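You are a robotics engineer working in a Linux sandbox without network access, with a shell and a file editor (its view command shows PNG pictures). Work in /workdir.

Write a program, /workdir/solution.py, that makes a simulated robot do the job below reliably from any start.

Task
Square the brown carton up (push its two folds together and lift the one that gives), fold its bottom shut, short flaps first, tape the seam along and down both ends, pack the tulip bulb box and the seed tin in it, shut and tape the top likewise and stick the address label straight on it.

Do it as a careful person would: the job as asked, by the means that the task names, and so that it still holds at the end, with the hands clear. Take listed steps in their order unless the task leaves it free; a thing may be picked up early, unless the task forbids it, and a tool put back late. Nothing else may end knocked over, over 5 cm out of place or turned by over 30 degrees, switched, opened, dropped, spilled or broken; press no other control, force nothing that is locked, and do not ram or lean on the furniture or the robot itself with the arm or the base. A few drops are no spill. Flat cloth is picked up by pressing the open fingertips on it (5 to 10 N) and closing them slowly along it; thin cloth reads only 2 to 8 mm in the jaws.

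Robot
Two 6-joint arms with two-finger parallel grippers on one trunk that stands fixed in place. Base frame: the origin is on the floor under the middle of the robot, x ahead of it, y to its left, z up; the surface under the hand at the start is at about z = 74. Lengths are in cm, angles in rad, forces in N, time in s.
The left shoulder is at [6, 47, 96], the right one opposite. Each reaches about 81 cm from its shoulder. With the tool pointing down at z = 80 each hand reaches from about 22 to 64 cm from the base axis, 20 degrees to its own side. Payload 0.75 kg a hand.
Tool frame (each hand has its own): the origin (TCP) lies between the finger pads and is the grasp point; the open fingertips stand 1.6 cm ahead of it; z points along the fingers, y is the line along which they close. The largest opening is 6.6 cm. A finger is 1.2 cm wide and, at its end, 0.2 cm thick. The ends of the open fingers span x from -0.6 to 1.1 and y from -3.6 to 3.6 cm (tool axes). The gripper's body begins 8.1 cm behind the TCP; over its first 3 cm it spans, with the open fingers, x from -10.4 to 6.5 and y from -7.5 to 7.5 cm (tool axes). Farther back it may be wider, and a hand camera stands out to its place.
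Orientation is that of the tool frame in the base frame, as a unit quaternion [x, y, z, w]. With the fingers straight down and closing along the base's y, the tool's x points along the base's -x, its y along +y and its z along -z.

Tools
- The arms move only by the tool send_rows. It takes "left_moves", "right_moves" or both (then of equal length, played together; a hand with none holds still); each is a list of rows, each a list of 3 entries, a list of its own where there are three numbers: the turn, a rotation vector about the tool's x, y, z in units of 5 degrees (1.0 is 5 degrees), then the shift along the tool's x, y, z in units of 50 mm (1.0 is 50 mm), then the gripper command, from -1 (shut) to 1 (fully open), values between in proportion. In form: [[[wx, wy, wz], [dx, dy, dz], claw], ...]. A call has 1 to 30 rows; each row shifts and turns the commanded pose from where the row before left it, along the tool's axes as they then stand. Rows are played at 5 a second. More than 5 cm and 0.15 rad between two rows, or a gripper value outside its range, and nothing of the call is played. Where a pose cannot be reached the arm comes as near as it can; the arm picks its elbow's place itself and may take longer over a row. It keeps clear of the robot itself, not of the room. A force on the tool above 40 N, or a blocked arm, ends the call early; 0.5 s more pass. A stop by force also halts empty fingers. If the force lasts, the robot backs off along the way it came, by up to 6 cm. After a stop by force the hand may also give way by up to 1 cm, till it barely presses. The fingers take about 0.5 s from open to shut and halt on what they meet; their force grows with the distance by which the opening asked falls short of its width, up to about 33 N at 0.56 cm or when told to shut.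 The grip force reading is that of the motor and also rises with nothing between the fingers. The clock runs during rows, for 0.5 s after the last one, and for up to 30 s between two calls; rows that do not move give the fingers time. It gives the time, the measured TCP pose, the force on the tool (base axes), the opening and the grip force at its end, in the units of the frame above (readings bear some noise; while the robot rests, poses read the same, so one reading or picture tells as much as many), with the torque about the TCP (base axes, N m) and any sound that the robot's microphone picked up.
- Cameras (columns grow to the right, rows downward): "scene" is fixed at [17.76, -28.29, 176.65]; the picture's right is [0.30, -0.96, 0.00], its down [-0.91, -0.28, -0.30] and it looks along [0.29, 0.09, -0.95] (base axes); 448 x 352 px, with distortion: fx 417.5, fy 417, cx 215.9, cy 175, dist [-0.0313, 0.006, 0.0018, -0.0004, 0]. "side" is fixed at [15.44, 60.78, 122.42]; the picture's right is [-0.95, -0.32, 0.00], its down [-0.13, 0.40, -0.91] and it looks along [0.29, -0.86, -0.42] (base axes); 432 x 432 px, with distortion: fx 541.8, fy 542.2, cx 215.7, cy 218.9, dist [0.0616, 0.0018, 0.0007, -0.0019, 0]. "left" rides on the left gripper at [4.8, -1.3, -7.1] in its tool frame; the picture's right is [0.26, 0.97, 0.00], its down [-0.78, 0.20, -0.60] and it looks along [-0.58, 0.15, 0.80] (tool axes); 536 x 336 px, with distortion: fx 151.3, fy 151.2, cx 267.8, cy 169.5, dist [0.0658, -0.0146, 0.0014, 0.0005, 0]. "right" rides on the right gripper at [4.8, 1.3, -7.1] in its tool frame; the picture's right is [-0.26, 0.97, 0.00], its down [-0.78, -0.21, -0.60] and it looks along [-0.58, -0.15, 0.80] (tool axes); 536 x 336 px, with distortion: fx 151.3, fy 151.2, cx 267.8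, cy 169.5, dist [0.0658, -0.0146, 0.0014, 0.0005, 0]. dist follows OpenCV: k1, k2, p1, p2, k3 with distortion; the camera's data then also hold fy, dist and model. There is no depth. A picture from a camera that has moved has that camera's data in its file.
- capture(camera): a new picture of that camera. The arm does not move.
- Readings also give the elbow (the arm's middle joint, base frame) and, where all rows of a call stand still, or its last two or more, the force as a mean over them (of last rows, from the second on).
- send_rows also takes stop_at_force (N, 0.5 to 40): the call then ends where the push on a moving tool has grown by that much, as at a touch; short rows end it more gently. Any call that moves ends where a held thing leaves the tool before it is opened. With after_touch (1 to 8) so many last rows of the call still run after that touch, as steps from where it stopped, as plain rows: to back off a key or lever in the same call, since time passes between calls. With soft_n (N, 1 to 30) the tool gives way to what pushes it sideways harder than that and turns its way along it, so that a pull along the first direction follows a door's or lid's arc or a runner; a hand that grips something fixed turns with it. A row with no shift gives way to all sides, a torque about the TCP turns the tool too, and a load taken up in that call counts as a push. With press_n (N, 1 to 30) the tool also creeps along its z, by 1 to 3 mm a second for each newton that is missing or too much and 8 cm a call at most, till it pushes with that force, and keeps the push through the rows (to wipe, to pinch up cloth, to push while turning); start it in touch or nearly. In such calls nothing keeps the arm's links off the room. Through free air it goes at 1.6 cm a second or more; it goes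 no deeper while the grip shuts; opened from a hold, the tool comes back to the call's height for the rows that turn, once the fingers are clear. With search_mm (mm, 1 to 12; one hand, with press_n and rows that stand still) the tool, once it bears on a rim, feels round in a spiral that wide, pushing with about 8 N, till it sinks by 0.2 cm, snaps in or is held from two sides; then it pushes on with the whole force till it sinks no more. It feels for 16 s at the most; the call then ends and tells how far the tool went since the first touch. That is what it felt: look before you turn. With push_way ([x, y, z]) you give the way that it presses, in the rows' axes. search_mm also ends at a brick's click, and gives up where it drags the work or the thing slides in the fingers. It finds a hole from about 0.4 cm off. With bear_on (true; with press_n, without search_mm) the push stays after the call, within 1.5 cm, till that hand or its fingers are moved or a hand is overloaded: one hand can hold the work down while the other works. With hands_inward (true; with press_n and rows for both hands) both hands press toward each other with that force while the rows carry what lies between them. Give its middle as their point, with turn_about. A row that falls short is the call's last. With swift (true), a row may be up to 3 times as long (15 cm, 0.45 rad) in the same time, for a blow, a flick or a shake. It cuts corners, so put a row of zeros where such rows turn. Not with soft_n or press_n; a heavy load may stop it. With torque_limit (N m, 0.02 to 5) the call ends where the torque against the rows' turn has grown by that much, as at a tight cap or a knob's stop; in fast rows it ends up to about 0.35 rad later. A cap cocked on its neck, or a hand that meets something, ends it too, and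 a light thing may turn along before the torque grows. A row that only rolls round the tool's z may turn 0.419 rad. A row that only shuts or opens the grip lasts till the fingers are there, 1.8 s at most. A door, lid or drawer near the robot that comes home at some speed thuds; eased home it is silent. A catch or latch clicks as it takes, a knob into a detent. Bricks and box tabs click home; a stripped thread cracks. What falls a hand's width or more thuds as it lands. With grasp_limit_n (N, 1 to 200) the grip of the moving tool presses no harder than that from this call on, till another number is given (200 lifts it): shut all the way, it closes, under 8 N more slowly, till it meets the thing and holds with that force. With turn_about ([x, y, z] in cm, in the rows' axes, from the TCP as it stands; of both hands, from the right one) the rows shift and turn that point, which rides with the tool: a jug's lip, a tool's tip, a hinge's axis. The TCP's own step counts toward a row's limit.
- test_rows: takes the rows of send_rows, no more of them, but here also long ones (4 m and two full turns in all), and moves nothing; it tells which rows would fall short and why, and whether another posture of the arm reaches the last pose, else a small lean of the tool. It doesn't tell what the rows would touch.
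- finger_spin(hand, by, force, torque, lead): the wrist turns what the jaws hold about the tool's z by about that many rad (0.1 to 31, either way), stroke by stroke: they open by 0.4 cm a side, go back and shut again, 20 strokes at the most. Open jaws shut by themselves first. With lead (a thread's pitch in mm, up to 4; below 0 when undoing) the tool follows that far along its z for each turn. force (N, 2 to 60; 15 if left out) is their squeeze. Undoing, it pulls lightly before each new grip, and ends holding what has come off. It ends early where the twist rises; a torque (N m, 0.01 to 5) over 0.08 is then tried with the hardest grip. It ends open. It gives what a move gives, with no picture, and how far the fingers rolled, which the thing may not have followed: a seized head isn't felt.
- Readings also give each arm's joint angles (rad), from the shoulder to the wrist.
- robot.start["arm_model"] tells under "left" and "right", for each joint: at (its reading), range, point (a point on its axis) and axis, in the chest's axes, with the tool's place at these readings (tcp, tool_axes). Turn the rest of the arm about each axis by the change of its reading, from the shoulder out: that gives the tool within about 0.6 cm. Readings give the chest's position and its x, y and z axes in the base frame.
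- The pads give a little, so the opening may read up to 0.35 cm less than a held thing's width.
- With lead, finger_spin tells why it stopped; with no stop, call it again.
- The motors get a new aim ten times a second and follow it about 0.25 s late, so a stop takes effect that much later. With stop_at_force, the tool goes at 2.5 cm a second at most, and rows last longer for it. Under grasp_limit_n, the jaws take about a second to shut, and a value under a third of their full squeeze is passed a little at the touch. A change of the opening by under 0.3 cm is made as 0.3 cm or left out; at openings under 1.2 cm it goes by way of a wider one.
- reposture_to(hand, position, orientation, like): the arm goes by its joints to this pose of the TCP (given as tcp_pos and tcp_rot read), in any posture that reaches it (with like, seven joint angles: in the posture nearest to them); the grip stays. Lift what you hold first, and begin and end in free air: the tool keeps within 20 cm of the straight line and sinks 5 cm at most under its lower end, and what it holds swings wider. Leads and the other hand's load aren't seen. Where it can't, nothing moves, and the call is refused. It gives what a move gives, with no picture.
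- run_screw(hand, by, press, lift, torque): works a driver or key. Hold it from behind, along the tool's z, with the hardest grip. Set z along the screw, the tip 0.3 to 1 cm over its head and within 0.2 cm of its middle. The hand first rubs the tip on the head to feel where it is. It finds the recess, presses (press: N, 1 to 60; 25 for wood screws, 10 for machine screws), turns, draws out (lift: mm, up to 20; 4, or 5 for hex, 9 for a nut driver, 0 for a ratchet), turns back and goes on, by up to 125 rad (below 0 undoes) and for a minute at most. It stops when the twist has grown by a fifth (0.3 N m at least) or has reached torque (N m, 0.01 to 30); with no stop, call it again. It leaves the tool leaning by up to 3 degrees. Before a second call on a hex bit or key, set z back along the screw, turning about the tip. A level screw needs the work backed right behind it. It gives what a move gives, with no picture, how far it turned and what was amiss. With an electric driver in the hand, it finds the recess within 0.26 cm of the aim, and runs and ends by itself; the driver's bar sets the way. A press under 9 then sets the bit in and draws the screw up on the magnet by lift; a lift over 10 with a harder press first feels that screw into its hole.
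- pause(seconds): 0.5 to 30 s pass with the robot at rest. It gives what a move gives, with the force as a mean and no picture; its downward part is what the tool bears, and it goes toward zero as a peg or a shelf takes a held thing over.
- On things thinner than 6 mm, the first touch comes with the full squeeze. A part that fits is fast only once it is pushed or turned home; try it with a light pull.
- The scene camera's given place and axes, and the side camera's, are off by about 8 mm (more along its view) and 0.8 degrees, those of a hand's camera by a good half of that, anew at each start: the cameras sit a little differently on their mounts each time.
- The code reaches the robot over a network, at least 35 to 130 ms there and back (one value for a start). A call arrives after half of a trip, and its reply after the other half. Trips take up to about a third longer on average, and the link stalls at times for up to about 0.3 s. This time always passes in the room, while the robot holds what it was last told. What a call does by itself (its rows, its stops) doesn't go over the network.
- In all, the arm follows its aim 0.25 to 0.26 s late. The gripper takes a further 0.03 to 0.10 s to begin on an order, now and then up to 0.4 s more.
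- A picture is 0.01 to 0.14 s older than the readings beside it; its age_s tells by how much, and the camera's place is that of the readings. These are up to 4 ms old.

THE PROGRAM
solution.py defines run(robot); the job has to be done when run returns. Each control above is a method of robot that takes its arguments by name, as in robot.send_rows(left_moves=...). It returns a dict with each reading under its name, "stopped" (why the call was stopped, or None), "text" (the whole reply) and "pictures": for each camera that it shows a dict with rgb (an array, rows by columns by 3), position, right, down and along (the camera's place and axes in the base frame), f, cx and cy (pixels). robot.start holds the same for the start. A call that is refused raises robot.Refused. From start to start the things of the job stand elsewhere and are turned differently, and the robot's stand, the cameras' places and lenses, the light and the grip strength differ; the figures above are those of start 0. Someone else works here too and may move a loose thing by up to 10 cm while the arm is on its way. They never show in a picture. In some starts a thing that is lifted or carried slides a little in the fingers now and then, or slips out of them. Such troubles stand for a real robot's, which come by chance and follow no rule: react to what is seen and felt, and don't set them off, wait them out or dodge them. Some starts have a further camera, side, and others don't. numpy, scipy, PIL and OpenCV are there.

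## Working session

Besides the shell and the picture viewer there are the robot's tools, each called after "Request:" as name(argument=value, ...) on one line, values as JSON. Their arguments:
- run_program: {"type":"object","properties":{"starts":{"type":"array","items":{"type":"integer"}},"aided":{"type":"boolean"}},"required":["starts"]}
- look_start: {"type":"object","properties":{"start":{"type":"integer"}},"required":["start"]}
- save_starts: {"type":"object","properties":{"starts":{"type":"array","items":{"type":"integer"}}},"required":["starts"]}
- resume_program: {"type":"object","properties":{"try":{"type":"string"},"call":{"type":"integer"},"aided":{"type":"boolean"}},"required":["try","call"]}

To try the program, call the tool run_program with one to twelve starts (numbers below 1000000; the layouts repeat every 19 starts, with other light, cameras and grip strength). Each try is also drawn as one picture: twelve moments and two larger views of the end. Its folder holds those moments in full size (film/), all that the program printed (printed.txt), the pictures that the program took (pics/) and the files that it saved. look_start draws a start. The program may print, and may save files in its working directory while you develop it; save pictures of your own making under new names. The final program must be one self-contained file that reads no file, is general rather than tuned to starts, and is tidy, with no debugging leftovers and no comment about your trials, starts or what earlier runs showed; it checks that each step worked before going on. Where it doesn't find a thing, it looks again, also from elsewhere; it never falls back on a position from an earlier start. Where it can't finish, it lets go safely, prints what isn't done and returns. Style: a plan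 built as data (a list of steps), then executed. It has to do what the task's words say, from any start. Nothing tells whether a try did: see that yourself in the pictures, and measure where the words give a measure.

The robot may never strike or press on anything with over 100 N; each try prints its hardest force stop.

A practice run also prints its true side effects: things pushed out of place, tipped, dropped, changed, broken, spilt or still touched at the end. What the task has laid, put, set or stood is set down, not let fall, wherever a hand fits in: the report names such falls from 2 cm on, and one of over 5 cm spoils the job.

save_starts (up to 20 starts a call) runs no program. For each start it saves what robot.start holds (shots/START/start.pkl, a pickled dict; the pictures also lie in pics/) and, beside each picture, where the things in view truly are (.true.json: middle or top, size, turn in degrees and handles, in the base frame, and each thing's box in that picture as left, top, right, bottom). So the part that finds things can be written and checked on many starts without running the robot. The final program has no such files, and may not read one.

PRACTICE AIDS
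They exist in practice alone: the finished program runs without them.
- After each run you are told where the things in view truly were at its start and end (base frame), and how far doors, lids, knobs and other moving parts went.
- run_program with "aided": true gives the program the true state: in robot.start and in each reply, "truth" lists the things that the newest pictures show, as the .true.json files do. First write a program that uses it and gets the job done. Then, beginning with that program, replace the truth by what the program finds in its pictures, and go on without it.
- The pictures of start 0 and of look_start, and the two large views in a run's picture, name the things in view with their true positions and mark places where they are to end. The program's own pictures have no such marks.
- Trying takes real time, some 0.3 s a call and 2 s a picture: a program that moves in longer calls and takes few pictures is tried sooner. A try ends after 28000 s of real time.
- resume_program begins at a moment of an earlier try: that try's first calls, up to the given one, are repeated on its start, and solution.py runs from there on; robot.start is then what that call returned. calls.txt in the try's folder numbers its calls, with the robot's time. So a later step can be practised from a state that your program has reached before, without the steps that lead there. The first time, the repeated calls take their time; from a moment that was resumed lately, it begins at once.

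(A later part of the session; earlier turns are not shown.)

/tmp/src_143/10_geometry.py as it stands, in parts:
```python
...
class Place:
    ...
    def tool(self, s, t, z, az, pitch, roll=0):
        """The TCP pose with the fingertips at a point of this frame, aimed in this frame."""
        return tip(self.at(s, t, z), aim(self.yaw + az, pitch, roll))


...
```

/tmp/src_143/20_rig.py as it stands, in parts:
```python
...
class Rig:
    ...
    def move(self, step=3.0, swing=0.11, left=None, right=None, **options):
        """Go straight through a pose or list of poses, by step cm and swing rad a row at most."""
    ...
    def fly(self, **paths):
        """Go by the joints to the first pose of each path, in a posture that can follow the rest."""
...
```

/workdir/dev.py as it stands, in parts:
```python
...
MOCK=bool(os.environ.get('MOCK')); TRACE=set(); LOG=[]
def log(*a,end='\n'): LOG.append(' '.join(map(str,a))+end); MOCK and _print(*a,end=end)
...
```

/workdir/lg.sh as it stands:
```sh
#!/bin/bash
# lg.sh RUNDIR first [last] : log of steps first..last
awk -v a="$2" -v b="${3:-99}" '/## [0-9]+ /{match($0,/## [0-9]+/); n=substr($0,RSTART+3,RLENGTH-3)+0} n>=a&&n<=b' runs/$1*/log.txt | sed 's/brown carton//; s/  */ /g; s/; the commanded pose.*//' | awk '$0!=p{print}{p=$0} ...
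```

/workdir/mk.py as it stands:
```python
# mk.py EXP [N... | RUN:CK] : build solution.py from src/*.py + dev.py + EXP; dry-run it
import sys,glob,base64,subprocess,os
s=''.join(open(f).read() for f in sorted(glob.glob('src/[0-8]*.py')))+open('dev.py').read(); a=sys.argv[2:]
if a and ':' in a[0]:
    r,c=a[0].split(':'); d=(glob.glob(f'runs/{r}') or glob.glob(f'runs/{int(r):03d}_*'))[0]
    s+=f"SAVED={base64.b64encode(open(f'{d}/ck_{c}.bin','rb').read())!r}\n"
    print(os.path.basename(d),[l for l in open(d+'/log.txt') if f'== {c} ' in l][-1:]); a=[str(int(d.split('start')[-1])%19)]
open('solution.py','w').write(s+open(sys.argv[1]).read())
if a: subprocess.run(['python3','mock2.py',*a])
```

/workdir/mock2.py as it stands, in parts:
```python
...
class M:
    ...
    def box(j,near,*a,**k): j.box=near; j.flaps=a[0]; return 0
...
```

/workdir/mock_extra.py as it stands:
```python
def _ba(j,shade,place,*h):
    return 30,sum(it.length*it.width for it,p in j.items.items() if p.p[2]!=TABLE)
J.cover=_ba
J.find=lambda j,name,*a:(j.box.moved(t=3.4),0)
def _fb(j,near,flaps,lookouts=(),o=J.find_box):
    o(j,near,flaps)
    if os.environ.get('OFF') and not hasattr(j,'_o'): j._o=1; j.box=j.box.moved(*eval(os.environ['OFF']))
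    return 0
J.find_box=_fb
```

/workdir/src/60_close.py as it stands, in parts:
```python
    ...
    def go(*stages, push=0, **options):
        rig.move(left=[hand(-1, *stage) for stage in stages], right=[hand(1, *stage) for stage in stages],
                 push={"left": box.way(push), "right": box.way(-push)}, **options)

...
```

```bash
cd /workdir && cat > e4.py <<'E'
TRACE={'tube','box','gun','label'}
def run(robot):
    G=globals(); af=astride_fold; ov=overbend_carton; nf=fold_near_flap; seen=[]
    def ov2(job,shift):
        if job.attempt==0 and not MOCK: G['astride_fold']=lambda f,a,*k:af(f,min(a,121),*k)
        try: ov(job,shift)
        finally: G['astride_fold']=af
    G['overbend_carton']=ov2
    def nf2(job,force):
        key=round(job.box.p[2])
        if key not in seen and not MOCK: seen.append(key); log('   SKIP near flap'); return job.rig.fly(right=[job.box.tool(0,-3,z,180,55) for z in (10,0)]) or job.rig.move(right=job.box.tool(0,0,0.6,180,55),grip={'right':1})
        nf(job,force)
    G['fold_near_flap']=nf2
    go(robot)
E
python3 mk.py e4.py 7 17 2>&1 | tail -5
```

```text
7 calls 193 rows 1571 17s {} Trouble with 'fold the bottom's near long flap': the right hand cannot work at [ 39. -17. 110.] Trouble with 'fold the bottom's near long flap': the right hand cannot work at [ 39. -17. 110.] Trouble with 'fold the bottom's near long flap': the right hand cannot work at [ 39. -17. 110.] GAVE UP at 10
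17 calls 420 rows 3123 21s {'6.overbend_carton l feeder': 0.5, '14.go l feeder': -0.1, '14.turn_over l feeder': 0.0, '17.shift_carton l feeder': 0.2} Trouble with 'fold the top's near long flap': the near flap did not fold Trouble with 'fold the top's near long flap': the near flap did not fold Trouble with 'fold the top's near long flap': the near flap did not fold GAVE UP at 20
```

```bash
cd /workdir && cat mock2.py; cat ma.sh
```

```text
import sys,pickle,json,numpy as np,os,io,contextlib,traceback,glob,time
os.environ['MOCK']='1'
ns={'__name__':'sol'}; exec(compile(open('solution.py').read(),'solution.py','exec'),ns); globals().update({k:v for k,v in ns.items() if not k.startswith('__')})
from scipy.spatial import cKDTree
def blk(x,y,z): return np.stack(np.meshgrid(*[np.linspace(a,b,int((b-a)/1.5)+2) for a,b in (x,y,z)]),-1).reshape(-1,3)
BODY=np.vstack([blk((-1.3,1.3),(-7.5,7.5),(-9.8,-7.5)),blk((-10.6,-2),(-2.3,2.3),(-14,-10)),blk((2,5.3),(-2,2),(-9.3,-7.2)),blk((6.4,6.5),(-2,2),(-8.4,-8.3)),blk((-2.5,2.5),(-3,3),(-22,-10))])
def cloud(h,q,w):
    P,J=chain(h,q); f=np.array([[x*(0.6+0.28*min(d,7)),y*(w/2+k*(0.2+0.33*min(d,6))),1.6-d] for d in range(10) for x in (-1,0,1) for y in (-1,1) for k in (0,1)])
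    arm=[p+d for p in np.linspace(J[2][0],J[4][0],12) for d in 2.5*np.vstack([np.eye(3),-np.eye(3)])]
    return np.vstack([np.vstack([BODY,f])@P.R.T+P.p,arm])
def where(): return [f.name+':'+str(f.lineno) for f in traceback.extract_stack() if f.filename=='solution.py' and f.lineno>L0 and f.lineno<L1][-1:]
src=open('solution.py').read().split('\n'); L0=[i for i,l in enumerate(src) if 'squaring the carton' in l][0]; L1=[i for i,l in enumerate(src) if 'development harness' in l][0]
class M:
    class Refused(Exception): pass
    job=None; step=0
    def __init__(s,a):
        s.start=pickle.load(open(f'shots/{a}/start.pkl','rb')); T={}
        for f in sorted(glob.glob(f'shots/{a}/pics/*.true.json')): T.update({t['name']:t for t in json.load(open(f))['things']})
        s.load(s.start,T); s.n=0; s.near={}; s.m=9; s.rows=0; s.T=T
    def load(s,last,truth,sent=None):
        s.l=dict(last); s.l.pop('pictures',0); s.l.pop('truth',0); s.l.update(stopped=None,text='',right_finger_force=float(os.environ.get('G',32))); s.truth=list(truth.values()); s.start['truth']=s.truth
        s.q={h:np.delete(s.l[h+'_joint angles'],2)*JOINT_SIGN[h] for h in HANDS}; s.p=sent or {h:forward(h,s.q[h]) for h in HANDS}
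    def warn(s,what,d):
        w=where(); k=f"{s.step}.{w[0].split(':')[0] if w else ''} {what}"; s.near[k]=round(min(float(d),s.near.get(k,9)),2 if 'room' in what else 1)
    def send_rows(s,**k):
        for i in range(max(len(k.get(h+'_moves',[])) for h in HANDS)):
          C={}
          for h in HANDS:
            for w,d,g in k.get(h+'_moves',[])[i:i+1]:
                assert norm(d)<=1.0001 and norm(w)*rad(5)<=0.1501 and abs(g)<=1,(w,d,g)
                p,R=s.p[h]; s.p[h]=Pose(p+R@np.array(d)*5,R@rot(np.array(w)*rad(5))); q=inverse(h,s.p[h],s.q[h]); s.rows+=1
                if np.abs(q-s.q[h]).max()>0.45: s.warn(h[0]+' jump room',-np.abs(q-s.q[h]).max())
                s.q[h]=q
                if room(q)<0.02: s.warn(h[0]+' room'+str(np.argmin(np.r_[np.minimum(q-JOINT_LOW,JOINT_HIGH-q),abs(q[4])-0.1])),room(q))
                s.l[h+'_gripper_width']=min(max(3.3*(g+1),s.floor(h)),4.4 if 'pin_short' in str(where()) or 'spread' in str(where()) else 9)
                j=s.job
                if j and j.label and j.gun and j.leaflet is not None:
                    C[h]=c=cloud(h,s.q[h],s.l[h+'_gripper_width']); c[:,2]+=max(0,74-c[:,2].min()); B={'stand':[STAND],'mount':[MOUNT],'leaflet':j.leaflet}; w=(where() or [''])[0].split(':')[0]
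                    if h=='right' and j.rig.right.lever.any(): g=np.vstack([drum(12.4,2.5,(-2.5,2.5),5.5),drum(23.45,-3.27,(-2.6,2.6),1.25)]); c=np.vstack([c,(g@j.held.R.T+j.held.p)@s.p[h].R.T+s.p[h].p])
                    if w!='take_label': B['feeder']=feeder_blocks(j.label)
                    else: B['feeder']=feeder_blocks(j.label)[:1]; B['box']=[Block(j.box,both_ways(LONG+0.2),both_ways(WIDE+0.2),(-11,0.3))]
                    if w not in('take_gun','return_gun','drag_gun') and j.held is None: B['gun']=gun_blocks(j.gun)
                    if w!='carry': B.update({it.name[:3]:[item_block(it,p)] for it,p in j.items.items() if p.p[2]==TABLE})
                    for n,bs in B.items():
                        d=min([b.distance(c).min() for b in bs]+[9])
                        if d<(0.7 if w!='take_label' or n!='feeder' else -0.2):
                            s.warn(h[0]+' '+n,d)
                            if os.environ.get('D'): i=np.argmin(np.min([b.distance(c) for b in bs],0)); print(s.step,h,n,round(d,1),c[i].round(1),((c[i]-s.p[h].p)@s.p[h].R).round(1),s.p[h].p.round(1),file=sys.stderr)
            s.l[h+'_joint angles']=list(np.insert(s.q[h]*JOINT_SIGN[h],2,0))
          if norm(s.p['left'].p-s.p['right'].p)<30:
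            A,B=[C[h] if h in C else cloud(h,s.q[h],s.l[h+'_gripper_width']) for h in HANDS]; d=cKDTree(A).query(B,distance_upper_bound=3)[0].min()
            if d<1.0: s.warn('hands',d)
        for h in HANDS: s.l[h+'_joint angles']=list(np.insert(s.q[h]*JOINT_SIGN[h],2,0))
        s.n+=1; return dict(s.l,text='heard: rip, snap' if 'roll' in (where() or [''])[0] else '')
    def floor(s,h):
        w=[f.name for f in traceback.extract_stack()]; return 5.3 if 'carry' in w else 2.2 if h=='right' and ('take_gun' in w or 'tape_seam' in w or 'return_gun' in w) else 0
    def reposture_to(s,hand,position,orientation,like):
        s.p[hand]=Pose(np.array(position),Rotation.from_quat(orientation).as_matrix()); s.q[hand]=np.delete(like,2)*JOINT_SIGN[hand]; return s.send_rows()
    def capture(s,camera): return {'pictures':s.start['pictures'],'truth':s.truth}
    def pause(s,seconds): return dict(s.l)
if not os.environ.get('FF'): ns['STIFFNESS']=STIFFNESS*1e3; ns['SAG']=0*SAG; ns['FRICTION']=0*FRICTION
def ideal(m):
    T=m.T; J=ns['Job']
    def lying(j):
        if j.flat is None:
            n='brown carton left wall' if 'brown carton left wall' in T else 'brown carton back wall'; t=T[n]; yaw=azimuth(vec(*t['axis']))+90
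            j.flat=Place(vec(*t['centre'][:2],TABLE)-(7.68 if 'left' in n else 26)*heading(yaw),wrap(yaw)); j.angle=2
    def item(j,it): t=T[it.name]; return j.items.setdefault(it,Place((*t['centre'][:2],TABLE),t['yaw']))
    def label(j): l=T['address label']; j.label=Place(l['centre'],l['yaw']+90)
    G=json.load(open('guns.json'))
    def gun(j): g=G[str(A)]; j.gun=Place((*g[:2],GUN_LEVEL),g[2])
    J.find_lying_carton=lying; J.find_item=item; J.find_label=label; J.find_gun=gun; J.confirm_item=lambda j,it:0; J.find_gun_in_hand=lambda j:0
    def box(j,near,*a,**k): j.box=near; j.flaps=a[0]; return 0
    J.find_box=box; ns['PLAN'][0]=ns['PLAN'][0]._replace(action=lambda j:j.rig.park())
    if os.path.exists('mock_extra.py'): exec(open('mock_extra.py').read(),{**globals(),'J':J})
for A in sys.argv[1:]:
    m=M(A); ideal(m); o=io.StringIO(); t0=time.time()
    try:
        with contextlib.redirect_stdout(o): ns['run'](m)
        print(A,'calls',m.n,'rows',m.rows,f'{time.time()-t0:.0f}s',m.near,*[l for l in o.getvalue().split('\n') if l.startswith(('Trouble','GAVE'))or os.environ.get('P') and l.startswith(('   places','   az','   pinch'))],sep=' ')
    except Exception as e:
        print(A,o.getvalue()[-300:]); print(''.join(traceback.format_exception(e)[2:])[-900:])
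    if os.environ.get('V'): print(o.getvalue())
#!/bin/bash
export OMP_NUM_THREADS=1 OPENBLAS_NUM_THREADS=1
python3 mock2.py 0 1 2 3 4 5 6 7 8 9 > /tmp/m1.txt 2>&1 &
python3 mock2.py 10 11 12 13 14 15 16 17 18 > /tmp/m2.txt 2>&1; wait; cat /tmp/m1.txt /tmp/m2.txt | sed "s/'//g; s/leaflet \[.*\]))\]//; s/calls //; s/rows //"
```

```bash
cd /workdir && cat mock_extra.py; cat >> mock_extra.py <<'E'
J.seek_box=lambda j,picture,near,flaps:(near,(),1)
def _cover(j,shade,place,*h,o=J.cover): return (12,0) if h==(2,1.5) else o(j,shade,place,*h)
J.cover=_cover
E
python3 mk.py e4.py; ./ma.sh | cut -c1-260
```

```text
def _ba(j,shade,place,*h):
    return 30,sum(it.length*it.width for it,p in j.items.items() if p.p[2]!=TABLE)
J.cover=_ba
J.find=lambda j,name,*a:(j.box.moved(t=3.4),0)
def _fb(j,near,flaps,lookouts=(),o=J.find_box):
    o(j,near,flaps)
    if os.environ.get('OFF') and not hasattr(j,'_o'): j._o=1; j.box=j.box.moved(*eval(os.environ['OFF']))
    return 0
J.find_box=_fb
0 450 3303 19s {7.stand_carton r stand: 0.5}
1 450 3309 18s {7.stand_carton r stand: 0.6}
2 449 3274 18s {25.take_label l stand: 0.4}
3 434 3178 18s {7.stand_carton r stand: 0.5}
4 419 3088 18s {7.stand_carton r stand: 0.5, 14.go r gun: 0.4}
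5 450 3277 19s {7.stand_carton r stand: 0.5}
6 434 3146 20s {7.stand_carton r stand: 0.3}
7 434 3195 19s {13.return_gun r mount: 0.7, 23.return_gun r mount: 0.7}
8 434 3151 20s {7.stand_carton r stand: 0.5}
9 420 3120 21s {7.stand_carton r stand: 0.7}
10 435 3208 19s {}
11 451 3268 18s {2.carry l feeder: 0.1, 7.stand_carton r mount: 0.5}
12 433 3140 18s {}
13 437 3183 18s {7.stand_carton r room2: 0.0, 7.stand_carton r mount: -1.7, 19.stroke l room1: 0.02, 20.shift_hold l room1: 0.01, 22.shift_hold l room1: 0.01}
14 434 3205 18s {7.stand_carton r mount: 0.4}
15 432 3240 19s {}
16 422 3171 18s {}
17 432 3204 20s {6.overbend_carton l feeder: 0.5, 14.go l feeder: -0.1, 14.turn_over l feeder: 0.0, 17.shift_carton l feeder: 0.2, 25.take_label l stand: 0.4}
18 436 3248 19s {7.stand_carton r stand: 0.5}
```

Request:
run_program(starts=[292,302,304,305,313,317], aided=true)

```text
start 292: the program ran to its end; ended at 1015 s after 643 calls; force stops 0; side effects: none; picture: runs/144_start292/film.png
truly, at the start (base frame, cm): brown carton middle [35.8, -10.6, 74.2], turned -88.0 degrees; tulip bulb box middle [29.3, 10.2, 77.5], turned 1.0 degrees; brown carton inside top [31.4, -10.8, 81.8], turned -88.0 degrees; seed tin middle [27.2, 18.5, 77.7], turned -98.0 degrees; address label middle [48.2, 11.4, 81.5], turned -112.0 degrees; label feeder middle [50.6, 10.4, 77.7], turned -112.0 degrees; brown carton left wall middle [35.7, -7.6, 74.8], turned to 2.0 degrees (shut 90.0, open 0.0); brown carton left top flap middle [44.2, -7.2, 74.8], turned to 0.0 degrees (shut 90.0, open 0.0); brown carton left bottom flap middle [27.2, -7.9, 74.8], turned to 0.0 degrees (shut 90.0, open 0.0); brown carton front bottom flap middle [26.9, -10.9, 74.2],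 turned to 0.0 degrees (shut 90.0, open 0.0); brown carton front top flap middle [44.7, -10.2, 74.2], turned to 0.0 degrees (shut 90.0, open 0.0); brown carton back bottom flap middle [27.5, -25.9, 75.1], turned to 0.0 degrees (shut 90.0, open 0.0); brown carton back wall middle [36.4, -25.6, 75.1], turned to 178.0 degrees (shut 90.0, open 0.0); brown carton right bottom flap middle [28.0, -28.9, 74.4], turned to -0.0 degrees (shut 90.0, open 0.0); brown carton right wall middle [36.5, -28.6, 74.4], turned to 2.0 degrees (shut 90.0, open 0.0); brown carton back top flap middle [45.3, -25.2, 75.1], turned to 0.0 degrees (shut 90.0, open 0.0)
truly, at the end (base frame, cm): brown carton middle [32.6, -17.6, 86.6], turned -44.0 degrees; tulip bulb box middle [39.9, 32.0, 77.5], turned 2.0 degrees; brown carton inside top [37.9, -12.1, 91.1], turned -44.0 degrees; seed tin middle [25.5, 32.0, 77.7], turned -98.0 degrees; address label middle [48.2, 11.4, 81.5], turned -112.0 degrees; red tape gun middle [35.7, -49.0, 76.9], turned 19.0 degrees
truly, parts that move: brown carton left wall turns from 90 (shut) to 0 (open) degrees: 2 at the start, 2 to 135 on the way, 90 at the end; brown carton left top flap turns from 90 (shut) to 0 (open) degrees: 0 at the start, 0 to 0 on the way, 0 at the end; brown carton left bottom flap turns from 90 (shut) to 0 (open) degrees: 0 at the start, 0 to 94.6 on the way, 87.1 at the end; brown carton front bottom flap turns from 90 (shut) to 0 (open) degrees: 0 at the start, -2.7 to 90.3 on the way, 50.3 at the end; brown carton front top flap turns from 90 (shut) to 0 (open) degrees: 0 at the start, -0.2 to 4.8 on the way, 0.5 at the end; brown carton back bottom flap turns from 90 (shut) to 0 (open) degrees: 0 at the start, -11.4 to 90.6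 on the way, 50.8 at the end; brown carton back wall turns from 90 (shut) to 0 (open) degrees: 178 at the start, 45 to 178 on the way, 90 at the end; brown carton right bottom flap turns from 90 (shut) to 0 (open) degrees: -0 at the start, -0 to 136.4 on the way, 87 at the end
Trouble with 'square the carton up': the carton is not square
Trouble with 'fold the bottom's near long flap': the near flap did not fold
Trouble with 'fold the bottom's near long flap': the left hand cannot reach [ 28. -10.  95.]
Trouble with 'fold the bottom's far long flap': the carton did not come along
Trouble with 'fold the bottom's far long flap': the carton did not come along
Trouble with 'fold the bottom's far long flap': the carton did not come along
Trouble with 'fold the bottom's far long flap': the carton did not come along
GAVE UP at 9

start 302: the program ran to its end; ended at 1445 s after 873 calls; force stops 0; side effects: none; picture: runs/144_start302/film.png
truly, at the start (base frame, cm): brown carton middle [30.2, -12.2, 74.2], turned -66.0 degrees; tulip bulb box middle [31.0, 6.0, 77.5], turned 15.0 degrees; brown carton inside top [26.1, -14.0, 81.8], turned -66.0 degrees; seed tin middle [22.3, 15.3, 77.7], turned -105.0 degrees; address label middle [36.1, 19.0, 81.5], turned -54.0 degrees; brown carton left wall middle [28.9, -9.5, 74.8], turned to 2.0 degrees (shut 90.0, open 0.0); label feeder middle [38.2, 20.5, 77.7], turned -54.0 degrees; brown carton left bottom flap middle [21.2, -12.9, 74.8], turned to 0.0 degrees (shut 90.0, open 0.0); brown carton front bottom flap middle [22.0, -15.8, 74.2], turned to 0.0 degrees (shut 90.0, open 0.0); brown carton left top flap middle [36.7, -6.0, 74.8], turned to 0.0 degrees (shut 90.0, open 0.0); brown carton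 front top flap middle [38.3, -8.6, 74.2], turned to 0.0 degrees (shut 90.0, open 0.0); brown carton back wall middle [36.2, -25.9, 75.1], turned to 178.0 degrees (shut 90.0, open 0.0); brown carton back bottom flap middle [28.1, -29.5, 75.1], turned to 0.0 degrees (shut 90.0, open 0.0); brown carton back top flap middle [44.4, -22.3, 75.1], turned to 0.0 degrees (shut 90.0, open 0.0); brown carton right wall middle [37.5, -28.7, 74.4], turned to 2.0 degrees (shut 90.0, open 0.0); brown carton right bottom flap middle [29.7, -32.1, 74.4], turned to -0.0 degrees (shut 90.0, open 0.0)
truly, at the end (base frame, cm): tulip bulb box middle [37.3, -11.3, 77.8], turned 24.0 degrees; brown carton inside top [37.5, -10.6, 74.8], turned -67.0 degrees; seed tin middle [34.3, -6.5, 78.5], turned -42.0 degrees; address label middle [40.4, -8.9, 84.5], turned -156.0 degrees; red tape gun middle [38.2, -53.0, 76.9], turned 13.0 degrees; label feeder middle [38.2, 20.5, 77.7], turned -54.0 degrees
truly, parts that move: brown carton left wall turns from 90 (shut) to 0 (open) degrees: 2 at the start, 2 to 135 on the way, 89.6 at the end; brown carton left bottom flap turns from 90 (shut) to 0 (open) degrees: 0 at the start, 0 to 94.5 on the way, 89.7 at the end; brown carton front bottom flap turns from 90 (shut) to 0 (open) degrees: 0 at the start, 0 to 90.3 on the way, 90 at the end; brown carton left top flap turns from 90 (shut) to 0 (open) degrees: 0 at the start, -5.8 to 97.2 on the way, 89.9 at the end; brown carton front top flap turns from 90 (shut) to 0 (open) degrees: 0 at the start, -0.6 to 90.3 on the way, 90.2 at the end; brown carton back wall turns from 90 (shut) to 0 (open) degrees: 178 at the start, 45 to 178 on the way, 90.4 at the end; brown carton back bottom flap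 turns from 90 (shut) to 0 (open) degrees: 0 at the start, -6.9 to 90.4 on the way, 90 at the end; brown carton back top flap turns from 90 (shut) to 0 (open) degrees: 0 at the start, -3.2 to 90.3 on the way, 90.2 at the end
Trouble with 'square the carton up': the carton is not square
Trouble with 'fold the bottom's near long flap': the near flap did not fold
Trouble with 'put the tape gun back': stopped in row 11 (right hand): the held thing left the tool; the commanded pose is now the measured one
Trouble with 'fold the top's near long flap': the near flap did not fold

start 304: the program ran to its end; ended at 1603 s after 968 calls; force stops 0; side effects: none; picture: runs/144_start304/film.png
truly, at the start (base frame, cm): brown carton middle [43.0, -22.6, 74.2], turned -95.0 degrees; tulip bulb box middle [40.0, 0.1, 77.5], turned 1.0 degrees; brown carton inside top [38.6, -22.2, 81.8], turned -95.0 degrees; seed tin middle [44.1, 11.4, 77.7], turned -57.0 degrees; address label middle [60.1, -1.1, 81.5], turned -90.0 degrees; brown carton back bottom flap middle [33.0, -36.8, 75.1], turned to 0.0 degrees (shut 90.0, open 0.0); brown carton front bottom flap middle [34.2, -21.8, 74.2], turned to 0.0 degrees (shut 90.0, open 0.0); brown carton left bottom flap middle [34.8, -18.9, 74.8], turned to 0.0 degrees (shut 90.0, open 0.0); brown carton back wall middle [41.8, -37.5, 75.1], turned to 178.0 degrees (shut 90.0, open 0.0); brown carton left wall middle [43.3, -19.6, 74.8], turned to 2.0 degrees (shut 90.0, open 0.0); brown carton right bottom flap middle [33.1, -39.8, 74.4], turned to -0.0 degrees (shut 90.0, open 0.0); brown carton right wall middle [41.6, -40.5, 74.4], turned to 2.0 degrees (shut 90.0, open 0.0); label feeder middle [62.7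, -1.1, 77.7], turned -90.0 degrees; brown carton left top flap middle [51.7, -20.2, 74.8], turned to 0.0 degrees (shut 90.0, open 0.0); brown carton back top flap middle [50.7, -38.2, 75.1], turned to 0.0 degrees (shut 90.0, open 0.0); brown carton front top flap middle [51.9, -23.3, 74.2], turned to 0.0 degrees (shut 90.0, open 0.0)
truly, at the end (base frame, cm): brown carton middle [51.8, -17.0, 79.2], turned -61.0 degrees; tulip bulb box middle [45.5, -20.4, 77.8], turned 26.0 degrees; brown carton inside top [45.1, -20.7, 74.8], turned -61.0 degrees; seed tin middle [43.5, -14.8, 78.5], turned 56.0 degrees; address label middle [47.9, -19.1, 84.5], turned -151.0 degrees
truly, parts that move: brown carton back bottom flap turns from 90 (shut) to 0 (open) degrees: 0 at the start, -6.7 to 90.6 on the way, 90 at the end; brown carton front bottom flap turns from 90 (shut) to 0 (open) degrees: 0 at the start, -0.5 to 90.3 on the way, 90 at the end; brown carton left bottom flap turns from 90 (shut) to 0 (open) degrees: 0 at the start, 0 to 95.5 on the way, 89.7 at the end; brown carton back wall turns from 90 (shut) to 0 (open) degrees: 178 at the start, 45 to 178 on the way, 90.4 at the end; brown carton left wall turns from 90 (shut) to 0 (open) degrees: 2 at the start, 2 to 135 on the way, 89.6 at the end; brown carton right bottom flap turns from 90 (shut) to 0 (open) degrees: -0 at the start, -0 to 137.3 on the way, 89.7 at the end; brown carton right wall turns from 90 (shut) to 0 (open) degrees: 2 at the start, 2 to 135 on the way, 89.6 at the end; brown carton left top flap turns from 90 (shut) to 0 (open) degrees: 0 at the start, -2.9 to 96.4 on the way, 89.9 at the end
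Trouble with 'square the carton up': the carton is not square
Trouble with 'fold the bottom's near long flap': the near flap did not fold
Trouble with 'put the tape gun back': stopped in row 6 (right hand): the held thing left the tool; the commanded pose is now the measured one
Trouble with 'put the tape gun back': stopped in row 8 (right hand): the held thing left the tool; the commanded pose is now the measured one
Trouble with 'put the tape gun back': stopped in row 14 (right hand): the held thing left the tool; the commanded pose is now the measured one
Trouble with 'fold the top's near long flap': the near flap did not fold

start 305: the program ran to its end; ended at 1281 s after 821 calls; force stops 0; side effects: none; picture: runs/144_start305/film.png
truly, at the start (base frame, cm): brown carton middle [45.0, -22.0, 74.2], turned -90.0 degrees; tulip bulb box middle [40.5, -3.3, 77.5], turned -2.0 degrees; brown carton inside top [40.5, -22.0, 81.8], turned -90.0 degrees; seed tin middle [47.4, 8.4, 77.7], turned -31.0 degrees; address label middle [59.0, 1.5, 81.5], turned -90.0 degrees; brown carton back wall middle [45.0, -37.0, 75.1], turned to 178.0 degrees (shut 90.0, open 0.0); brown carton back bottom flap middle [36.1, -37.0, 75.1], turned to 0.0 degrees (shut 90.0, open 0.0); brown carton front bottom flap middle [36.1, -22.0, 74.2], turned to 0.0 degrees (shut 90.0, open 0.0); brown carton left wall middle [45.0, -19.0, 74.8], turned to 2.0 degrees (shut 90.0, open 0.0); brown carton left bottom flap middle [36.5, -19.0, 74.8], turned to 0.0 degrees (shut 90.0, open 0.0); brown carton right wall middle [45.0, -40.0, 74.4], turned to 2.0 degrees (shut 90.0, open 0.0); brown carton right bottom flap middle [36.5, -40.0, 74.4], turned to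 -0.0 degrees (shut 90.0, open 0.0); brown carton back top flap middle [53.9, -37.0, 75.1], turned to 0.0 degrees (shut 90.0, open 0.0); brown carton front top flap middle [53.9, -22.0, 74.2], turned to 0.0 degrees (shut 90.0, open 0.0); brown carton left top flap middle [53.5, -19.0, 74.8], turned to 0.0 degrees (shut 90.0, open 0.0); brown carton right top flap middle [53.5, -40.0, 74.4], turned to -0.0 degrees (shut 90.0, open 0.0)
truly, at the end (base frame, cm): brown carton middle [50.9, -13.5, 79.2], turned -60.0 degrees; tulip bulb box middle [44.2, -17.2, 78.0], turned 27.0 degrees; brown carton inside top [44.3, -17.3, 74.8], turned -60.0 degrees; seed tin middle [42.8, -11.3, 78.5], turned 132.0 degrees; address label middle [46.5, -15.7, 84.5], turned -150.0 degrees
truly, parts that move: brown carton back wall turns from 90 (shut) to 0 (open) degrees: 178 at the start, 45 to 178 on the way, 90.5 at the end; brown carton back bottom flap turns from 90 (shut) to 0 (open) degrees: 0 at the start, -7.2 to 90.5 on the way, 90 at the end; brown carton front bottom flap turns from 90 (shut) to 0 (open) degrees: 0 at the start, 0 to 90.3 on the way, 90 at the end; brown carton left wall turns from 90 (shut) to 0 (open) degrees: 2 at the start, 2 to 135 on the way, 89.5 at the end; brown carton left bottom flap turns from 90 (shut) to 0 (open) degrees: 0 at the start, 0 to 94.7 on the way, 89.7 at the end; brown carton right wall turns from 90 (shut) to 0 (open) degrees: 2 at the start, 2 to 135 on the way, 89.5 at the end; brown carton right bottom flap turns from 90 (shut) to 0 (open) degrees: -0 at the start, -0 to 134.6 on the way, 89.7 at the end; brown carton back top flap turns from 90 (shut) to 0 (open) degrees: 0 at the start, -1.5 to 90.3 on the way, 90.2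 at the end
Trouble with 'square the carton up': the carton is not square
Trouble with 'fold the bottom's near long flap': the near flap did not fold
Trouble with 'fold the top's near long flap': the near flap did not fold

start 313: the program ran to its end; ended at 783 s after 480 calls; force stops 0; side effects: none; picture: runs/144_start313/film.png
truly, at the start (base frame, cm): brown carton middle [37.6, -13.2, 74.2], turned -85.0 degrees; tulip bulb box middle [34.9, 6.6, 77.5], turned 53.0 degrees; brown carton inside top [33.2, -13.6, 81.8], turned -85.0 degrees; seed tin middle [35.6, 21.8, 77.7], turned -147.0 degrees; address label middle [51.4, 12.9, 81.5], turned -100.0 degrees; label feeder middle [53.9, 12.5, 77.7], turned -100.0 degrees; brown carton left bottom flap middle [28.9, -11.0, 74.8], turned to 0.0 degrees (shut 90.0, open 0.0); brown carton left wall middle [37.3, -10.2, 74.8], turned to 2.0 degrees (shut 90.0, open 0.0); brown carton front bottom flap middle [28.8, -14.0, 74.2], turned to 0.0 degrees (shut 90.0, open 0.0); brown carton left top flap middle [45.8, -9.5, 74.8], turned to 0.0 degrees (shut 90.0, open 0.0); brown carton back bottom flap middle [30.1, -29.0, 75.1], turned to 0.0 degrees (shut 90.0, open 0.0); brown carton back wall middle [39.0, -28.2, 75.1], turned to 178.0 degrees (shut 90.0, open 0.0); brown carton front top flap middle [46.5, -12.4, 74.2], turned to 0.0 degrees (shut 90.0, open 0.0); brown carton right bottom flap middle [30.8, -31.9, 74.4], turned to -0.0 degrees (shut 90.0, open 0.0); brown carton right wall middle [39.2, -31.2, 74.4], turned to 2.0 degrees (shut 90.0, open 0.0); brown carton back top flap middle [47.8, -27.4, 75.1], turned to 0.0 degrees (shut 90.0, open 0.0)
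truly, at the end (base frame, cm): brown carton middle [25.2, -6.6, 86.6], turned -94.0 degrees; tulip bulb box middle [48.3, 27.4, 77.5], turned 23.0 degrees; brown carton inside top [32.8, -7.1, 91.1], turned -94.0 degrees; seed tin middle [34.1, 30.0, 77.7], turned -147.0 degrees; address label middle [51.4, 12.9, 81.5], turned -100.0 degrees
truly, parts that move: brown carton left bottom flap turns from 90 (shut) to 0 (open) degrees: 0 at the start, 0 to 154.7 on the way, 92.5 at the end; brown carton left wall turns from 90 (shut) to 0 (open) degrees: 2 at the start, 2 to 135 on the way, 87.5 at the end; brown carton front bottom flap turns from 90 (shut) to 0 (open) degrees: 0 at the start, -63.6 to 0.2 on the way, -33.6 at the end; brown carton left top flap turns from 90 (shut) to 0 (open) degrees: 0 at the start, 0 to 1.5 on the way, 1.3 at the end; brown carton back bottom flap turns from 90 (shut) to 0 (open) degrees: 0 at the start, -7.5 to 90.4 on the way, 53.2 at the end; brown carton back wall turns from 90 (shut) to 0 (open) degrees: 178 at the start, 45 to 178 on the way, 92.5 at the end; brown carton front top flap turns from 90 (shut) to 0 (open) degrees: 0 at the start, 0 to 1.8 on the way, 0.5 at the end; brown carton right bottom flap turns from 90 (shut) to 0 (open) degrees: -0 at the start, -0 to 135.3 on the way, 88.8 at the end
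Trouble with 'square the carton up': the carton is not square
Trouble with 'tape the bottom': the tape did not stick to the left end
Trouble with 'tape the bottom': the right hand cannot reach [ 21.   5. 121.]
Trouble with 'tape the bottom': the right hand cannot reach [ 22.   5. 121.]
Trouble with 'tape the bottom': the right hand cannot reach [ 22.   5. 121.]
GAVE UP at 12

start 317: the program ran to its end; ended at 1367 s after 855 calls; force stops 0; side effects: none; picture: runs/144_start317/film.png
truly, at the start (base frame, cm): brown carton middle [30.0, -22.0, 74.2], turned -90.0 degrees; tulip bulb box middle [24.3, -0.1, 77.5], turned -107.0 degrees; brown carton inside top [25.5, -22.0, 81.8], turned -90.0 degrees; seed tin middle [35.9, 10.0, 77.7], turned -171.0 degrees; address label middle [44.0, 1.5, 81.5], turned -90.0 degrees; label feeder middle [46.6, 1.5, 77.7], turned -90.0 degrees; brown carton back top flap middle [38.9, -37.0, 75.1], turned to 0.0 degrees (shut 90.0, open 0.0); brown carton front top flap middle [38.9, -22.0, 74.2], turned to 0.0 degrees (shut 90.0, open 0.0); brown carton left top flap middle [38.5, -19.0, 74.8], turned to 0.0 degrees (shut 90.0, open 0.0); brown carton back wall middle [30.0, -37.0, 75.1], turned to 178.0 degrees (shut 90.0, open 0.0); brown carton left wall middle [30.0, -19.0, 74.8], turned to 2.0 degrees (shut 90.0, open 0.0); brown carton right top flap middle [38.5, -40.0, 74.4], turned to -0.0 degrees (shut 90.0, open 0.0); brown carton right wall middle [30.0, -40.0, 74.4], turned to 2.0 degrees (shut 90.0, open 0.0); brown carton back bottom flap middle [21.1, -37.0, 75.1], turned to 0.0 degrees (shut 90.0, open 0.0); brown carton left bottom flap middle [21.5, -19.0, 74.8], turned to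 0.0 degrees (shut 90.0, open 0.0); brown carton front bottom flap middle [21.1, -22.0, 74.2], turned to 0.0 degrees (shut 90.0, open 0.0)
truly, at the end (base frame, cm): brown carton middle [38.2, -11.9, 79.2], turned -79.0 degrees; tulip bulb box middle [30.9, -13.6, 78.0], turned 8.0 degrees; brown carton inside top [30.7, -13.4, 74.8], turned -79.0 degrees; seed tin middle [31.0, -7.2, 78.5], turned -74.0 degrees; address label middle [33.5, -12.9, 84.5], turned -169.0 degrees; red tape gun middle [33.6, -59.8, 76.9], turned 10.0 degrees
truly, parts that move: brown carton back top flap turns from 90 (shut) to 0 (open) degrees: 0 at the start, -1.5 to 90.3 on the way, 90.2 at the end; brown carton front top flap turns from 90 (shut) to 0 (open) degrees: 0 at the start, -0.5 to 90.3 on the way, 90.3 at the end; brown carton left top flap turns from 90 (shut) to 0 (open) degrees: 0 at the start, -1.6 to 98.3 on the way, 89.9 at the end; brown carton back wall turns from 90 (shut) to 0 (open) degrees: 178 at the start, 45 to 178 on the way, 91.5 at the end; brown carton left wall turns from 90 (shut) to 0 (open) degrees: 2 at the start, 2 to 135 on the way, 88.5 at the end; brown carton right top flap turns from 90 (shut) to 0 (open) degrees: -0 at the start, -0 to 129.8 on the way, 89.9 at the end; brown carton right wall turns from 90 (shut) to 0 (open) degrees: 2 at the start, 2 to 135 on the way, 88.5 at the end; brown carton back bottom flap turns from 90 (shut) to 0 (open) degrees: 0 at the start, -15.9 to 90.5 on the way, 90 at the end
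Trouble with 'slide the flat carton to where there is room': the flat carton did not come along
Trouble with 'square the carton up': the carton is not square
Trouble with 'fold the bottom's near long flap': the near flap did not fold
Trouble with 'turn the carton over': the left hand fell short
Trouble with 'fold the top's near long flap': the near flap did not fold
```

```bash
cd /workdir && python3 t92.py 144; W=175 ./lg.sh 144_start292 9 10 | grep -v "^ az [0-9][0-9] \| tip " | head -70
```

```text
144:292 max[135] ly90.1 sh[6.9, 6.7, 4.9] W[84, 84, 88] | ds0.6 dt1.4 y12
144:302 max[135] ly91.2 sh[1.8, 2.2] W[88, 88] | ds-0.7 dt-4.9 y14 | ds0.0 dt-0.1 y0
144:304 max[135] ly89.5 sh[-0.2, 0.6] W[89, 89] | ds-0.6 dt-4.7 y16 | ds-0.0 dt-0.1 y0
144:305 max[135] ly86.2 sh[2.4, 2.6] W[89, 89] | ds-0.4 dt-4.5 y14 | ds-0.1 dt-0.1 y0
144:313 max[135] ly88. sh[1.5, 2.] W[89, 89] | ds-0.1 dt-0.2 y1
144:317 max[135] ly88.7 sh[1.3, 2.2] W[88, 88] | ds-0.6 dt-1.8 y7 | ds-0.0 dt-0.1 y1
## 9 fold the bottom's far long flap
 see standing carton (36.9,-12.2,-56) [ 4.9 0.4 -2.7 53. 53. 0. 0. ] m=0.89 #283 | wall [-1.1 -7.8 -5.2] 0.9
 az -0.3 5.52 5.18 -0.06
 leftB=94 leftW=89 rightB=97 c=[ 36.4 -12.3 86.7] yaw=-56 ez=0.00 a=[ 0. 0. -1.]
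 backB=90 leftB=90 leftW=89 rightB=90 c=[ 36.3 -12.2 86.6] yaw=-54 ez=0.00 a=[ 0. 0. -1.]
== 10 call 323 t 521
## 10 fold the bottom's near long flap
 az [0.18 0.09 0. ] 2.01 0.92
 SKIP near flap
 backB=90 leftB=90 leftW=89 rightB=90 c=[ 36.4 -12.2 86.6] yaw=-54 ez=0.00 a=[ 0. 0. -1.]
 see standing carton (36.3,-12.8,-55) [ 0.8 90. 90. 90. 90. 0. 0. ] m=0.63 #348 | backB=90 leftB=90 leftW=89 rightB=90 c=[ 36.4 -12.2 86.6] yaw=-54 ez=0.00 a=[ 0. 0. -1.] wall
 floor 0.8 11.2
Trouble with 'fold the bottom's near long flap': the near flap did not fold
## 9 fold the bottom's far long flap
 see standing carton (36.3,-12.3,-54) [ 2.4 7.6 46.4 85. 85. 0. 0. ] m=0.64 #354 | wall [-0.7 -7.4 -5.2] 1.1
 backB=51 leftB=86 leftW=89 rightB=88 c=[ 32. -14.8 86.6] yaw=-42 ez=0.00 a=[ 0. 0. -1.]
## 10 fold the bottom's near long flap
 az [-0.06 -4.46 0. ] 12.47 0.84
 backB=90 frontB=90 frontT=5 leftB=90 leftW=90 rightB=90 c=[ 31.5 -15.2 86.6] yaw=-41 ez=0.00 a=[ 0. 0. -1.]
Trouble with 'fold the bottom's near long flap': the left hand cannot reach [ 28. -10. 95.]
## 9 fold the bottom's far long flap
 see standing carton (33.7,-15.4,-40) [ 1.3 3.3 54.1 85. 85. 0. 0. ] m=0.89 #379 | frontB=49 wall [-0.7 -8. -5.2] 0.5
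 backB=52 frontB=73 leftB=88 leftW=90 rightB=89 c=[ 33.1 -15. 86.6] yaw=-41 ez=0.00 a=[ 0. 0. -1.]
 see standing carton (35.5,-13.9,-42) [ 0.9 4. 53.8 85. 85. 0. 0. ] m=0.77 #394 | wall [-0.6 -8. -5.2] 0.9
 backB=52 frontB=63 leftB=88 leftW=90 rightB=88 c=[ 34.8 -13.7 86.6] yaw=-43 ez=0.00 a=[ 0. 0. -1.]
 see standing carton (36.9,-13.0,-42) [ 0.3 18. 53.8 85. 85. 0. 0. ] m=0.88 #409 | wall [-0.6 -8. -5.2] 0.8
 backB=52 frontB=50 leftB=87 leftW=90 rightB=87 c=[ 36.3 -12.8 86.6] yaw=-43 ez=0.00 a=[ 0. 0. -1.]
 see standing carton (38.5,-12.2,-43) [ 0.2 31.4 54.4 85. 85. -0. -0.1] m=0.88 #424 | wall [-0.6 -8. -5.2] 0.6
 backB=51 frontB=50 leftB=87 leftW=90 rightB=87 c=[ 37.9 -12.1 86.6] yaw=-44 ez=0.00 a=[ 0. 0. -1.]
 see standing carton (38.5,-12.2,-43) [ 0.3 18.6 54.1 85. 85. 0. 0. ] m=0.88 #439 | wall [-0.6 -8. -5.2] 0.5
Trouble with 'fold the bottom's far long flap': the carton did not come along
## 9 fold the bottom's far long flap
 see standing carton (38.5,-12.2,-43) [ 0.2 23.2 54.4 85. 85. -0. -0.1] m=0.88 #444 | wall [-0.6 -8. -5.2] 0.6
 backB=51 frontB=50 leftB=87 leftW=90 rightB=87 c=[ 37.9 -12.1 86.6] yaw=-44 ez=0.00 a=[ 0. 0. -1.]
 see standing carton (38.5,-12.2,-43) [ 0.4 19.8 54.1 85. 85. 0. 0. ] m=0.88 #459 | wall [-0.6 -8. -5.2] 0.5
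 backB=51 frontB=50 leftB=87 leftW=90 rightB=87 c=[ 37.9 -12.1 86.6] yaw=-44 ez=0.00 a=[ 0. 0. -1.]
 see standing carton (38.5,-12.2,-43) [ 0.1 31.2 54.4 85. 85. -0. -0.1] m=0.88 #474 | wall [-0.6 -8. -5.2] 0.6
 backB=51 frontB=50 leftB=87 leftW=90 rightB=87 c=[ 37.9 -12.1 86.6] yaw=-44 ez=0.00 a=[ 0. 0. -1.]
 see standing carton (38.6,-12.2,-43) [ 0.1 31.4 54.4 85. 85. -0. -0.1] m=0.88 #489 | wall [-0.6 -8. -5.2] 0.5
 backB=51 frontB=50 leftB=87 leftW=90 rightB=87 c=[ 38. -12.1 86.6] yaw=-44 ez=0.00 a=[ 0. 0. -1.]
 see standing carton (38.6,-12.2,-43) [ 0.1 31.7 54.4 85. 85. -0. -0.1] m=0.88 #504 | wall [-0.6 -8. -5.2] 0.6
Trouble with 'fold the bottom's far long flap': the carton did not come along
## 9 fold the bottom's far long flap
 see standing carton (38.5,-12.2,-44) [ 0.3 18.2 53.9 85. 85. 0. 0. ] m=0.88 #509 | wall [-0.6 -8. -5.2] 0.5
 backB=51 frontB=50 leftB=87 leftW=90 rightB=87 c=[ 38. -12.1 86.6] yaw=-44 ez=0.00 a=[ 0. 0. -1.]
 see standing carton (38.6,-12.2,-43) [ 0.1 31.6 54.3 85. 85. -0. -0.1] m=0.89 #524 | wall [-0.6 -8. -5.2] 0.6
 backB=51 frontB=50 leftB=87 leftW=90 rightB=87 c=[ 38. -12.1 86.6] yaw=-44 ez=0.00 a=[ 0. 0. -1.]
 see standing carton (38.6,-12.2,-43) [ 0.2 31.1 54.2 85. 85. -0. -0.1] m=0.88 #539 | wall [-0.6 -8. -5.2] 0.6
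 backB=51 frontB=50 leftB=87 leftW=90 rightB=87 c=[ 38. -12.1 86.6] yaw=-44 ez=0.00 a=[ 0. 0. -1.]
 see standing carton (38.5,-12.2,-43) [ 0.2 24.9 54.4 85. 85. -0. -0.1] m=0.89 #554 | wall [-0.6 -8. -5.2] 0.6
 backB=51 frontB=50 leftB=87 leftW=90 rightB=87 c=[ 37.9 -12.1 86.6] yaw=-44 ez=0.00 a=[ 0. 0. -1.]
 see standing carton (38.5,-12.2,-43) [ 0.2 32.1 54.1 85. 85. -0. -0.1] m=0.89 #569 | wall [-0.6 -8. -5.2] 0.6
Trouble with 'fold the bottom's far long flap': the carton did not come along
## 9 fold the bottom's far long flap
 see standing carton (38.5,-12.2,-43) [ 0.1 32. 54. 85. 85. 0. 0. ] m=0.88 #574 | wall [-0.6 -8. -5.2] 0.6
 backB=51 frontB=50 leftB=87 leftW=90 rightB=87 c=[ 37.9 -12. 86.6] yaw=-44 ez=0.00 a=[ 0. 0. -1.]
 see standing carton (38.5,-12.2,-43) [ 0.4 19.6 54.1 85. 85. 0. 0. ] m=0.88 #589 | wall [-0.6 -8. -5.2] 0.5
 backB=51 frontB=50 leftB=87 leftW=90 rightB=87 c=[ 37.9 -12. 86.6] yaw=-44 ez=0.00 a=[ 0. 0. -1.]
 see standing carton (38.6,-12.2,-43) [ 0.1 26.4 54.1 85. 85. -0. -0.1] m=0.88 #604 | wall [-0.6 -8. -5.2] 0.6
 backB=51 frontB=50 leftB=87 leftW=90 rightB=87 c=[ 37.9 -12. 86.6] yaw=-44 ez=0.00 a=[ 0. 0. -1.]
 see standing carton (38.5,-12.2,-43) [ 0.2 31.5 54.1 85. 85. -0. -0.1] m=0.89 #619 | wall [-0.6 -8. -5.2] 0.7
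 backB=51 frontB=50 leftB=87 leftW=90 rightB=87 c=[ 37.9 -12. 86.6] yaw=-44 ez=0.00 a=[ 0. 0. -1.]
 see standing carton (38.5,-12.2,-43) [ 0.4 11.7 53.3 85. 85. 0. 0. ] m=0.88 #634 | wall [-0.6 -8. -5.2] 0.6
Trouble with 'fold the bottom's far long flap': the carton did not come along
GAVE UP at 9
```

```bash
cd /workdir && W=175 ./lg.sh 144_start313 9 12 | head -60
```

```text
## 9 fold the bottom's far long flap
 see standing carton (38.2,-11.0,-60) [ 1.8 -0.8 0.1 53. 53. 0. -0. ] m=0.76 #264 | wall [-0.3 -8.3 -5.2] 0.5
 az -0.3 5.2 5.04 0.05
 l tip [30.8 2.1 93.7] err [ 0.02 0.06 -0.23] [ 0. -0.1 0.3] F [ 3. -4. -2.] w 0.0
 r tip [ 34.8 -12.9 90. ] err [-0.06 -0.08 0.12] [ 0.6 -0. -0.5] F [-1. -0. 2.] w 4.82
 leftB=93 leftW=88 rightB=88 c=[ 37.7 -11.4 86.6] yaw=-60 ez=0.00 a=[ 0. 0. -1.]
 az 20 [-0.05 -0.39 -0.67]
 az 45 [-0.08 0.26 -0.06]
 az 70 [-0.14 0.1 -0.17]
 az 90 [-0.03 0.33 0.22]
 l tip [40.8 -4.9 91.6] err [0.29 0.24 0.15] [-0.5 1.7 0.8] F [ 3. -2. 9.] w 6.6
 r tip [ 38.8 -19.9 104. ] err [-0.21 -0.01 0.19] [ 0.6 -0.1 -0. ] F [ 1. 1. -3.] w 1.81
 backB=90 leftB=90 leftW=89 rightB=90 c=[ 37.5 -11.4 86.6] yaw=-59 ez=0.00 a=[ 0. 0. -1.]
== 10 call 303 t 488
## 10 fold the bottom's near long flap
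 az [0.16 0.01 0. ] 1.31 0.9
 SKIP near flap
 l tip [40.8 -4.9 91.6] err [0.3 0.23 0.17] [-0.6 1.7 0.9] F [ 3. -1. 10.] w 6.6
 r tip [ 38.3 -11.1 92.3] err [-0.1 -0.01 -0.04] [-0.1 -0.3 0.4] F [0. 0. 4.] w 6.58
 backB=90 leftB=90 leftW=89 rightB=90 c=[ 37.5 -11.4 86.6] yaw=-59 ez=0.00 a=[ 0. 0. -1.]
 see standing carton (36.5,-12.1,-59) [ 1. 90. 90. 90. 90. 0. 0.] m=0.58 #331 | backB=90 leftB=90 leftW=89 rightB=90 c=[ 37.5 -11.4 86.6] yaw=-59 ez=0.00 a=[ 0. 0. -1.] wall [
 floor 10.1 1.9
== 11 call 331 t 527
## 11 take the tape gun
 see standing carton (36.5,-12.1,-59) [ 1. 90. 90. 90. 90. 0. 0.] m=0.58 #331 | backB=90 leftB=90 leftW=89 rightB=90 c=[ 37.5 -11.4 86.6] yaw=-59 ez=0.00 a=[ 0. 0. -1.] wall [
 see tape gun (39.0,-58.6,8) [-0. -0.] m=0.79 #331
 see held [37.3 0.5 0.3 0.1 1.3 -0.2] m=0.66 #341 true 39.0 [-0. 0.3 0.3] roller err [-0.1 0.2 0.7]
== 12 call 341 t 547
## 12 tape the bottom
 [-14. -0. -5.] [-12. 1.7 -3.6] [-3. 7. 7.] 2.54 Mz 49
 [-12.6 -0.9 -5. ] [-10.6 0.5 -4. ] [ 0. 9. 14.] 2.43 Mz 88
 [-9.9 -1.1 -5. ] [-7.2 -1.1 -5.6] [-1. 3. 4.] 2.24 Mz -6
 [-9.9 -0.5 -4.5] [-7.3 -1. -5.5] [ 6. -4. -3.] 2.24 Mz 8
 [-9.9 -0. -3.9] [-7.3 -0.7 -5.4] [ 7. -7. -3.] 2.24 Mz 22
 [-13.1 0.3 -3.9] [-10.4 -0.2 -4.9] [11. -6. 4.] 2.27 Mz 79
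 [-14. -1. -5.] [-10.7 -0.1 -4.9] [ 5. 4. 12.] 2.29 Mz 67
 [-12.6 -1.6 -5. ] [-11.6 -0.4 -4.9] [1. 6. 9.] 2.29 Mz 57
 [-9.9 -2.1 -5. ] [-8.4 -1.5 -5.8] [-2. 4. 4.] 2.26 Mz 8
 [-9.1 -2.1 -4.5] [-7.9 -1.9 -5.9] [-4. 5. 0.] 2.24 Mz 0
 [-8.4 -1.8 -3.9] [-6.9 -2.1 -5.9] [ 0. 1. -6.] 2.22 Mz 10
 [-13.1 -1.5 -3.9] [-11.4 -1.2 -4.9] [13. -9. 2.] 2.27 Mz 65
 [-14. 1.2 -5. ] [-12.5 2.6 -4.4] [10. -8. 13.] 2.63 Mz 103
 [-12.6 0.6 -5. ] [-11.5 0.8 -4.8] [ 3. -0. 12.] 2.34 Mz 77
 [-9.9 0.9 -5. ] [-7.8 1. -5.5] [ 1. -0. 6.] 2.26 Mz 11
 [-9.7 1.1 -4.5] [-7.7 0.7 -5.4] [ 4. -4. -4.] 2.26 Mz 13
 [-9.3 1.5 -3.9] [-7.7 0.9 -5.1] [ 5. -5. -7.] 2.24 Mz 12
 [-13.1 1.7 -3.9] [-10.4 2. -4.7] [12. -9. 6.] 2.27 Mz 92
 [-14. -3. -5.] [-11.9 -1.9 -5.5] [3. 7. 8.] 2.3 Mz 34
 [-12.6 -3.6 -5. ] [-12.6 -3.2 -5.3] [-1. 7. 2.] 2.27 Mz 13
 [-9.9 -3.5 -5. ] [-9. -3.5 -5.6] [-5. 7. -1.] 2.24 Mz -7
 [-9.1 -3.2 -4.5] [-8.2 -3.4 -5.3] [-4. 5. -4.] 2.22 Mz 0
 [-8.3 -3.1 -3.9] [-7.1 -3.5 -5. ] [-1. 2. -7.] 2.18 Mz 7
 [-13.1 -2.8 -3.9] [-12.8 -3.3 -4.4] [10. -6. -2.] 2.29 Mz 38
 [-14. 3.3 -5. ] [-13.6 3.7 -4.1] [10. -8. 4.] 2.47 Mz 79
 [-12.6 3. -5. ] [-12.1 3.1 -4.7] [ 0. 4. 12.] 2.33 Mz 48
 [-9.9 2.9 -5. ] [-7.3 2.8 -5.6] [-2. 4. 6.] 2.18 Mz 11
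 [-9.1 3. -4.5] [-6.6 2.6 -5.9] [-2. 5. 4.] 2.18 Mz 18
 [-8.3 3.3 -3.9] [-6.4 2.3 -5.8] [ 2. -3. -8.] 2.18 Mz 10
 [-13.1 3.6 -3.9] [-11.3 3.4 -4.9] [10. -7. 2.] 2.27 Mz 68
Trouble with 'tape the bottom': the tape did not stick to the left end
```

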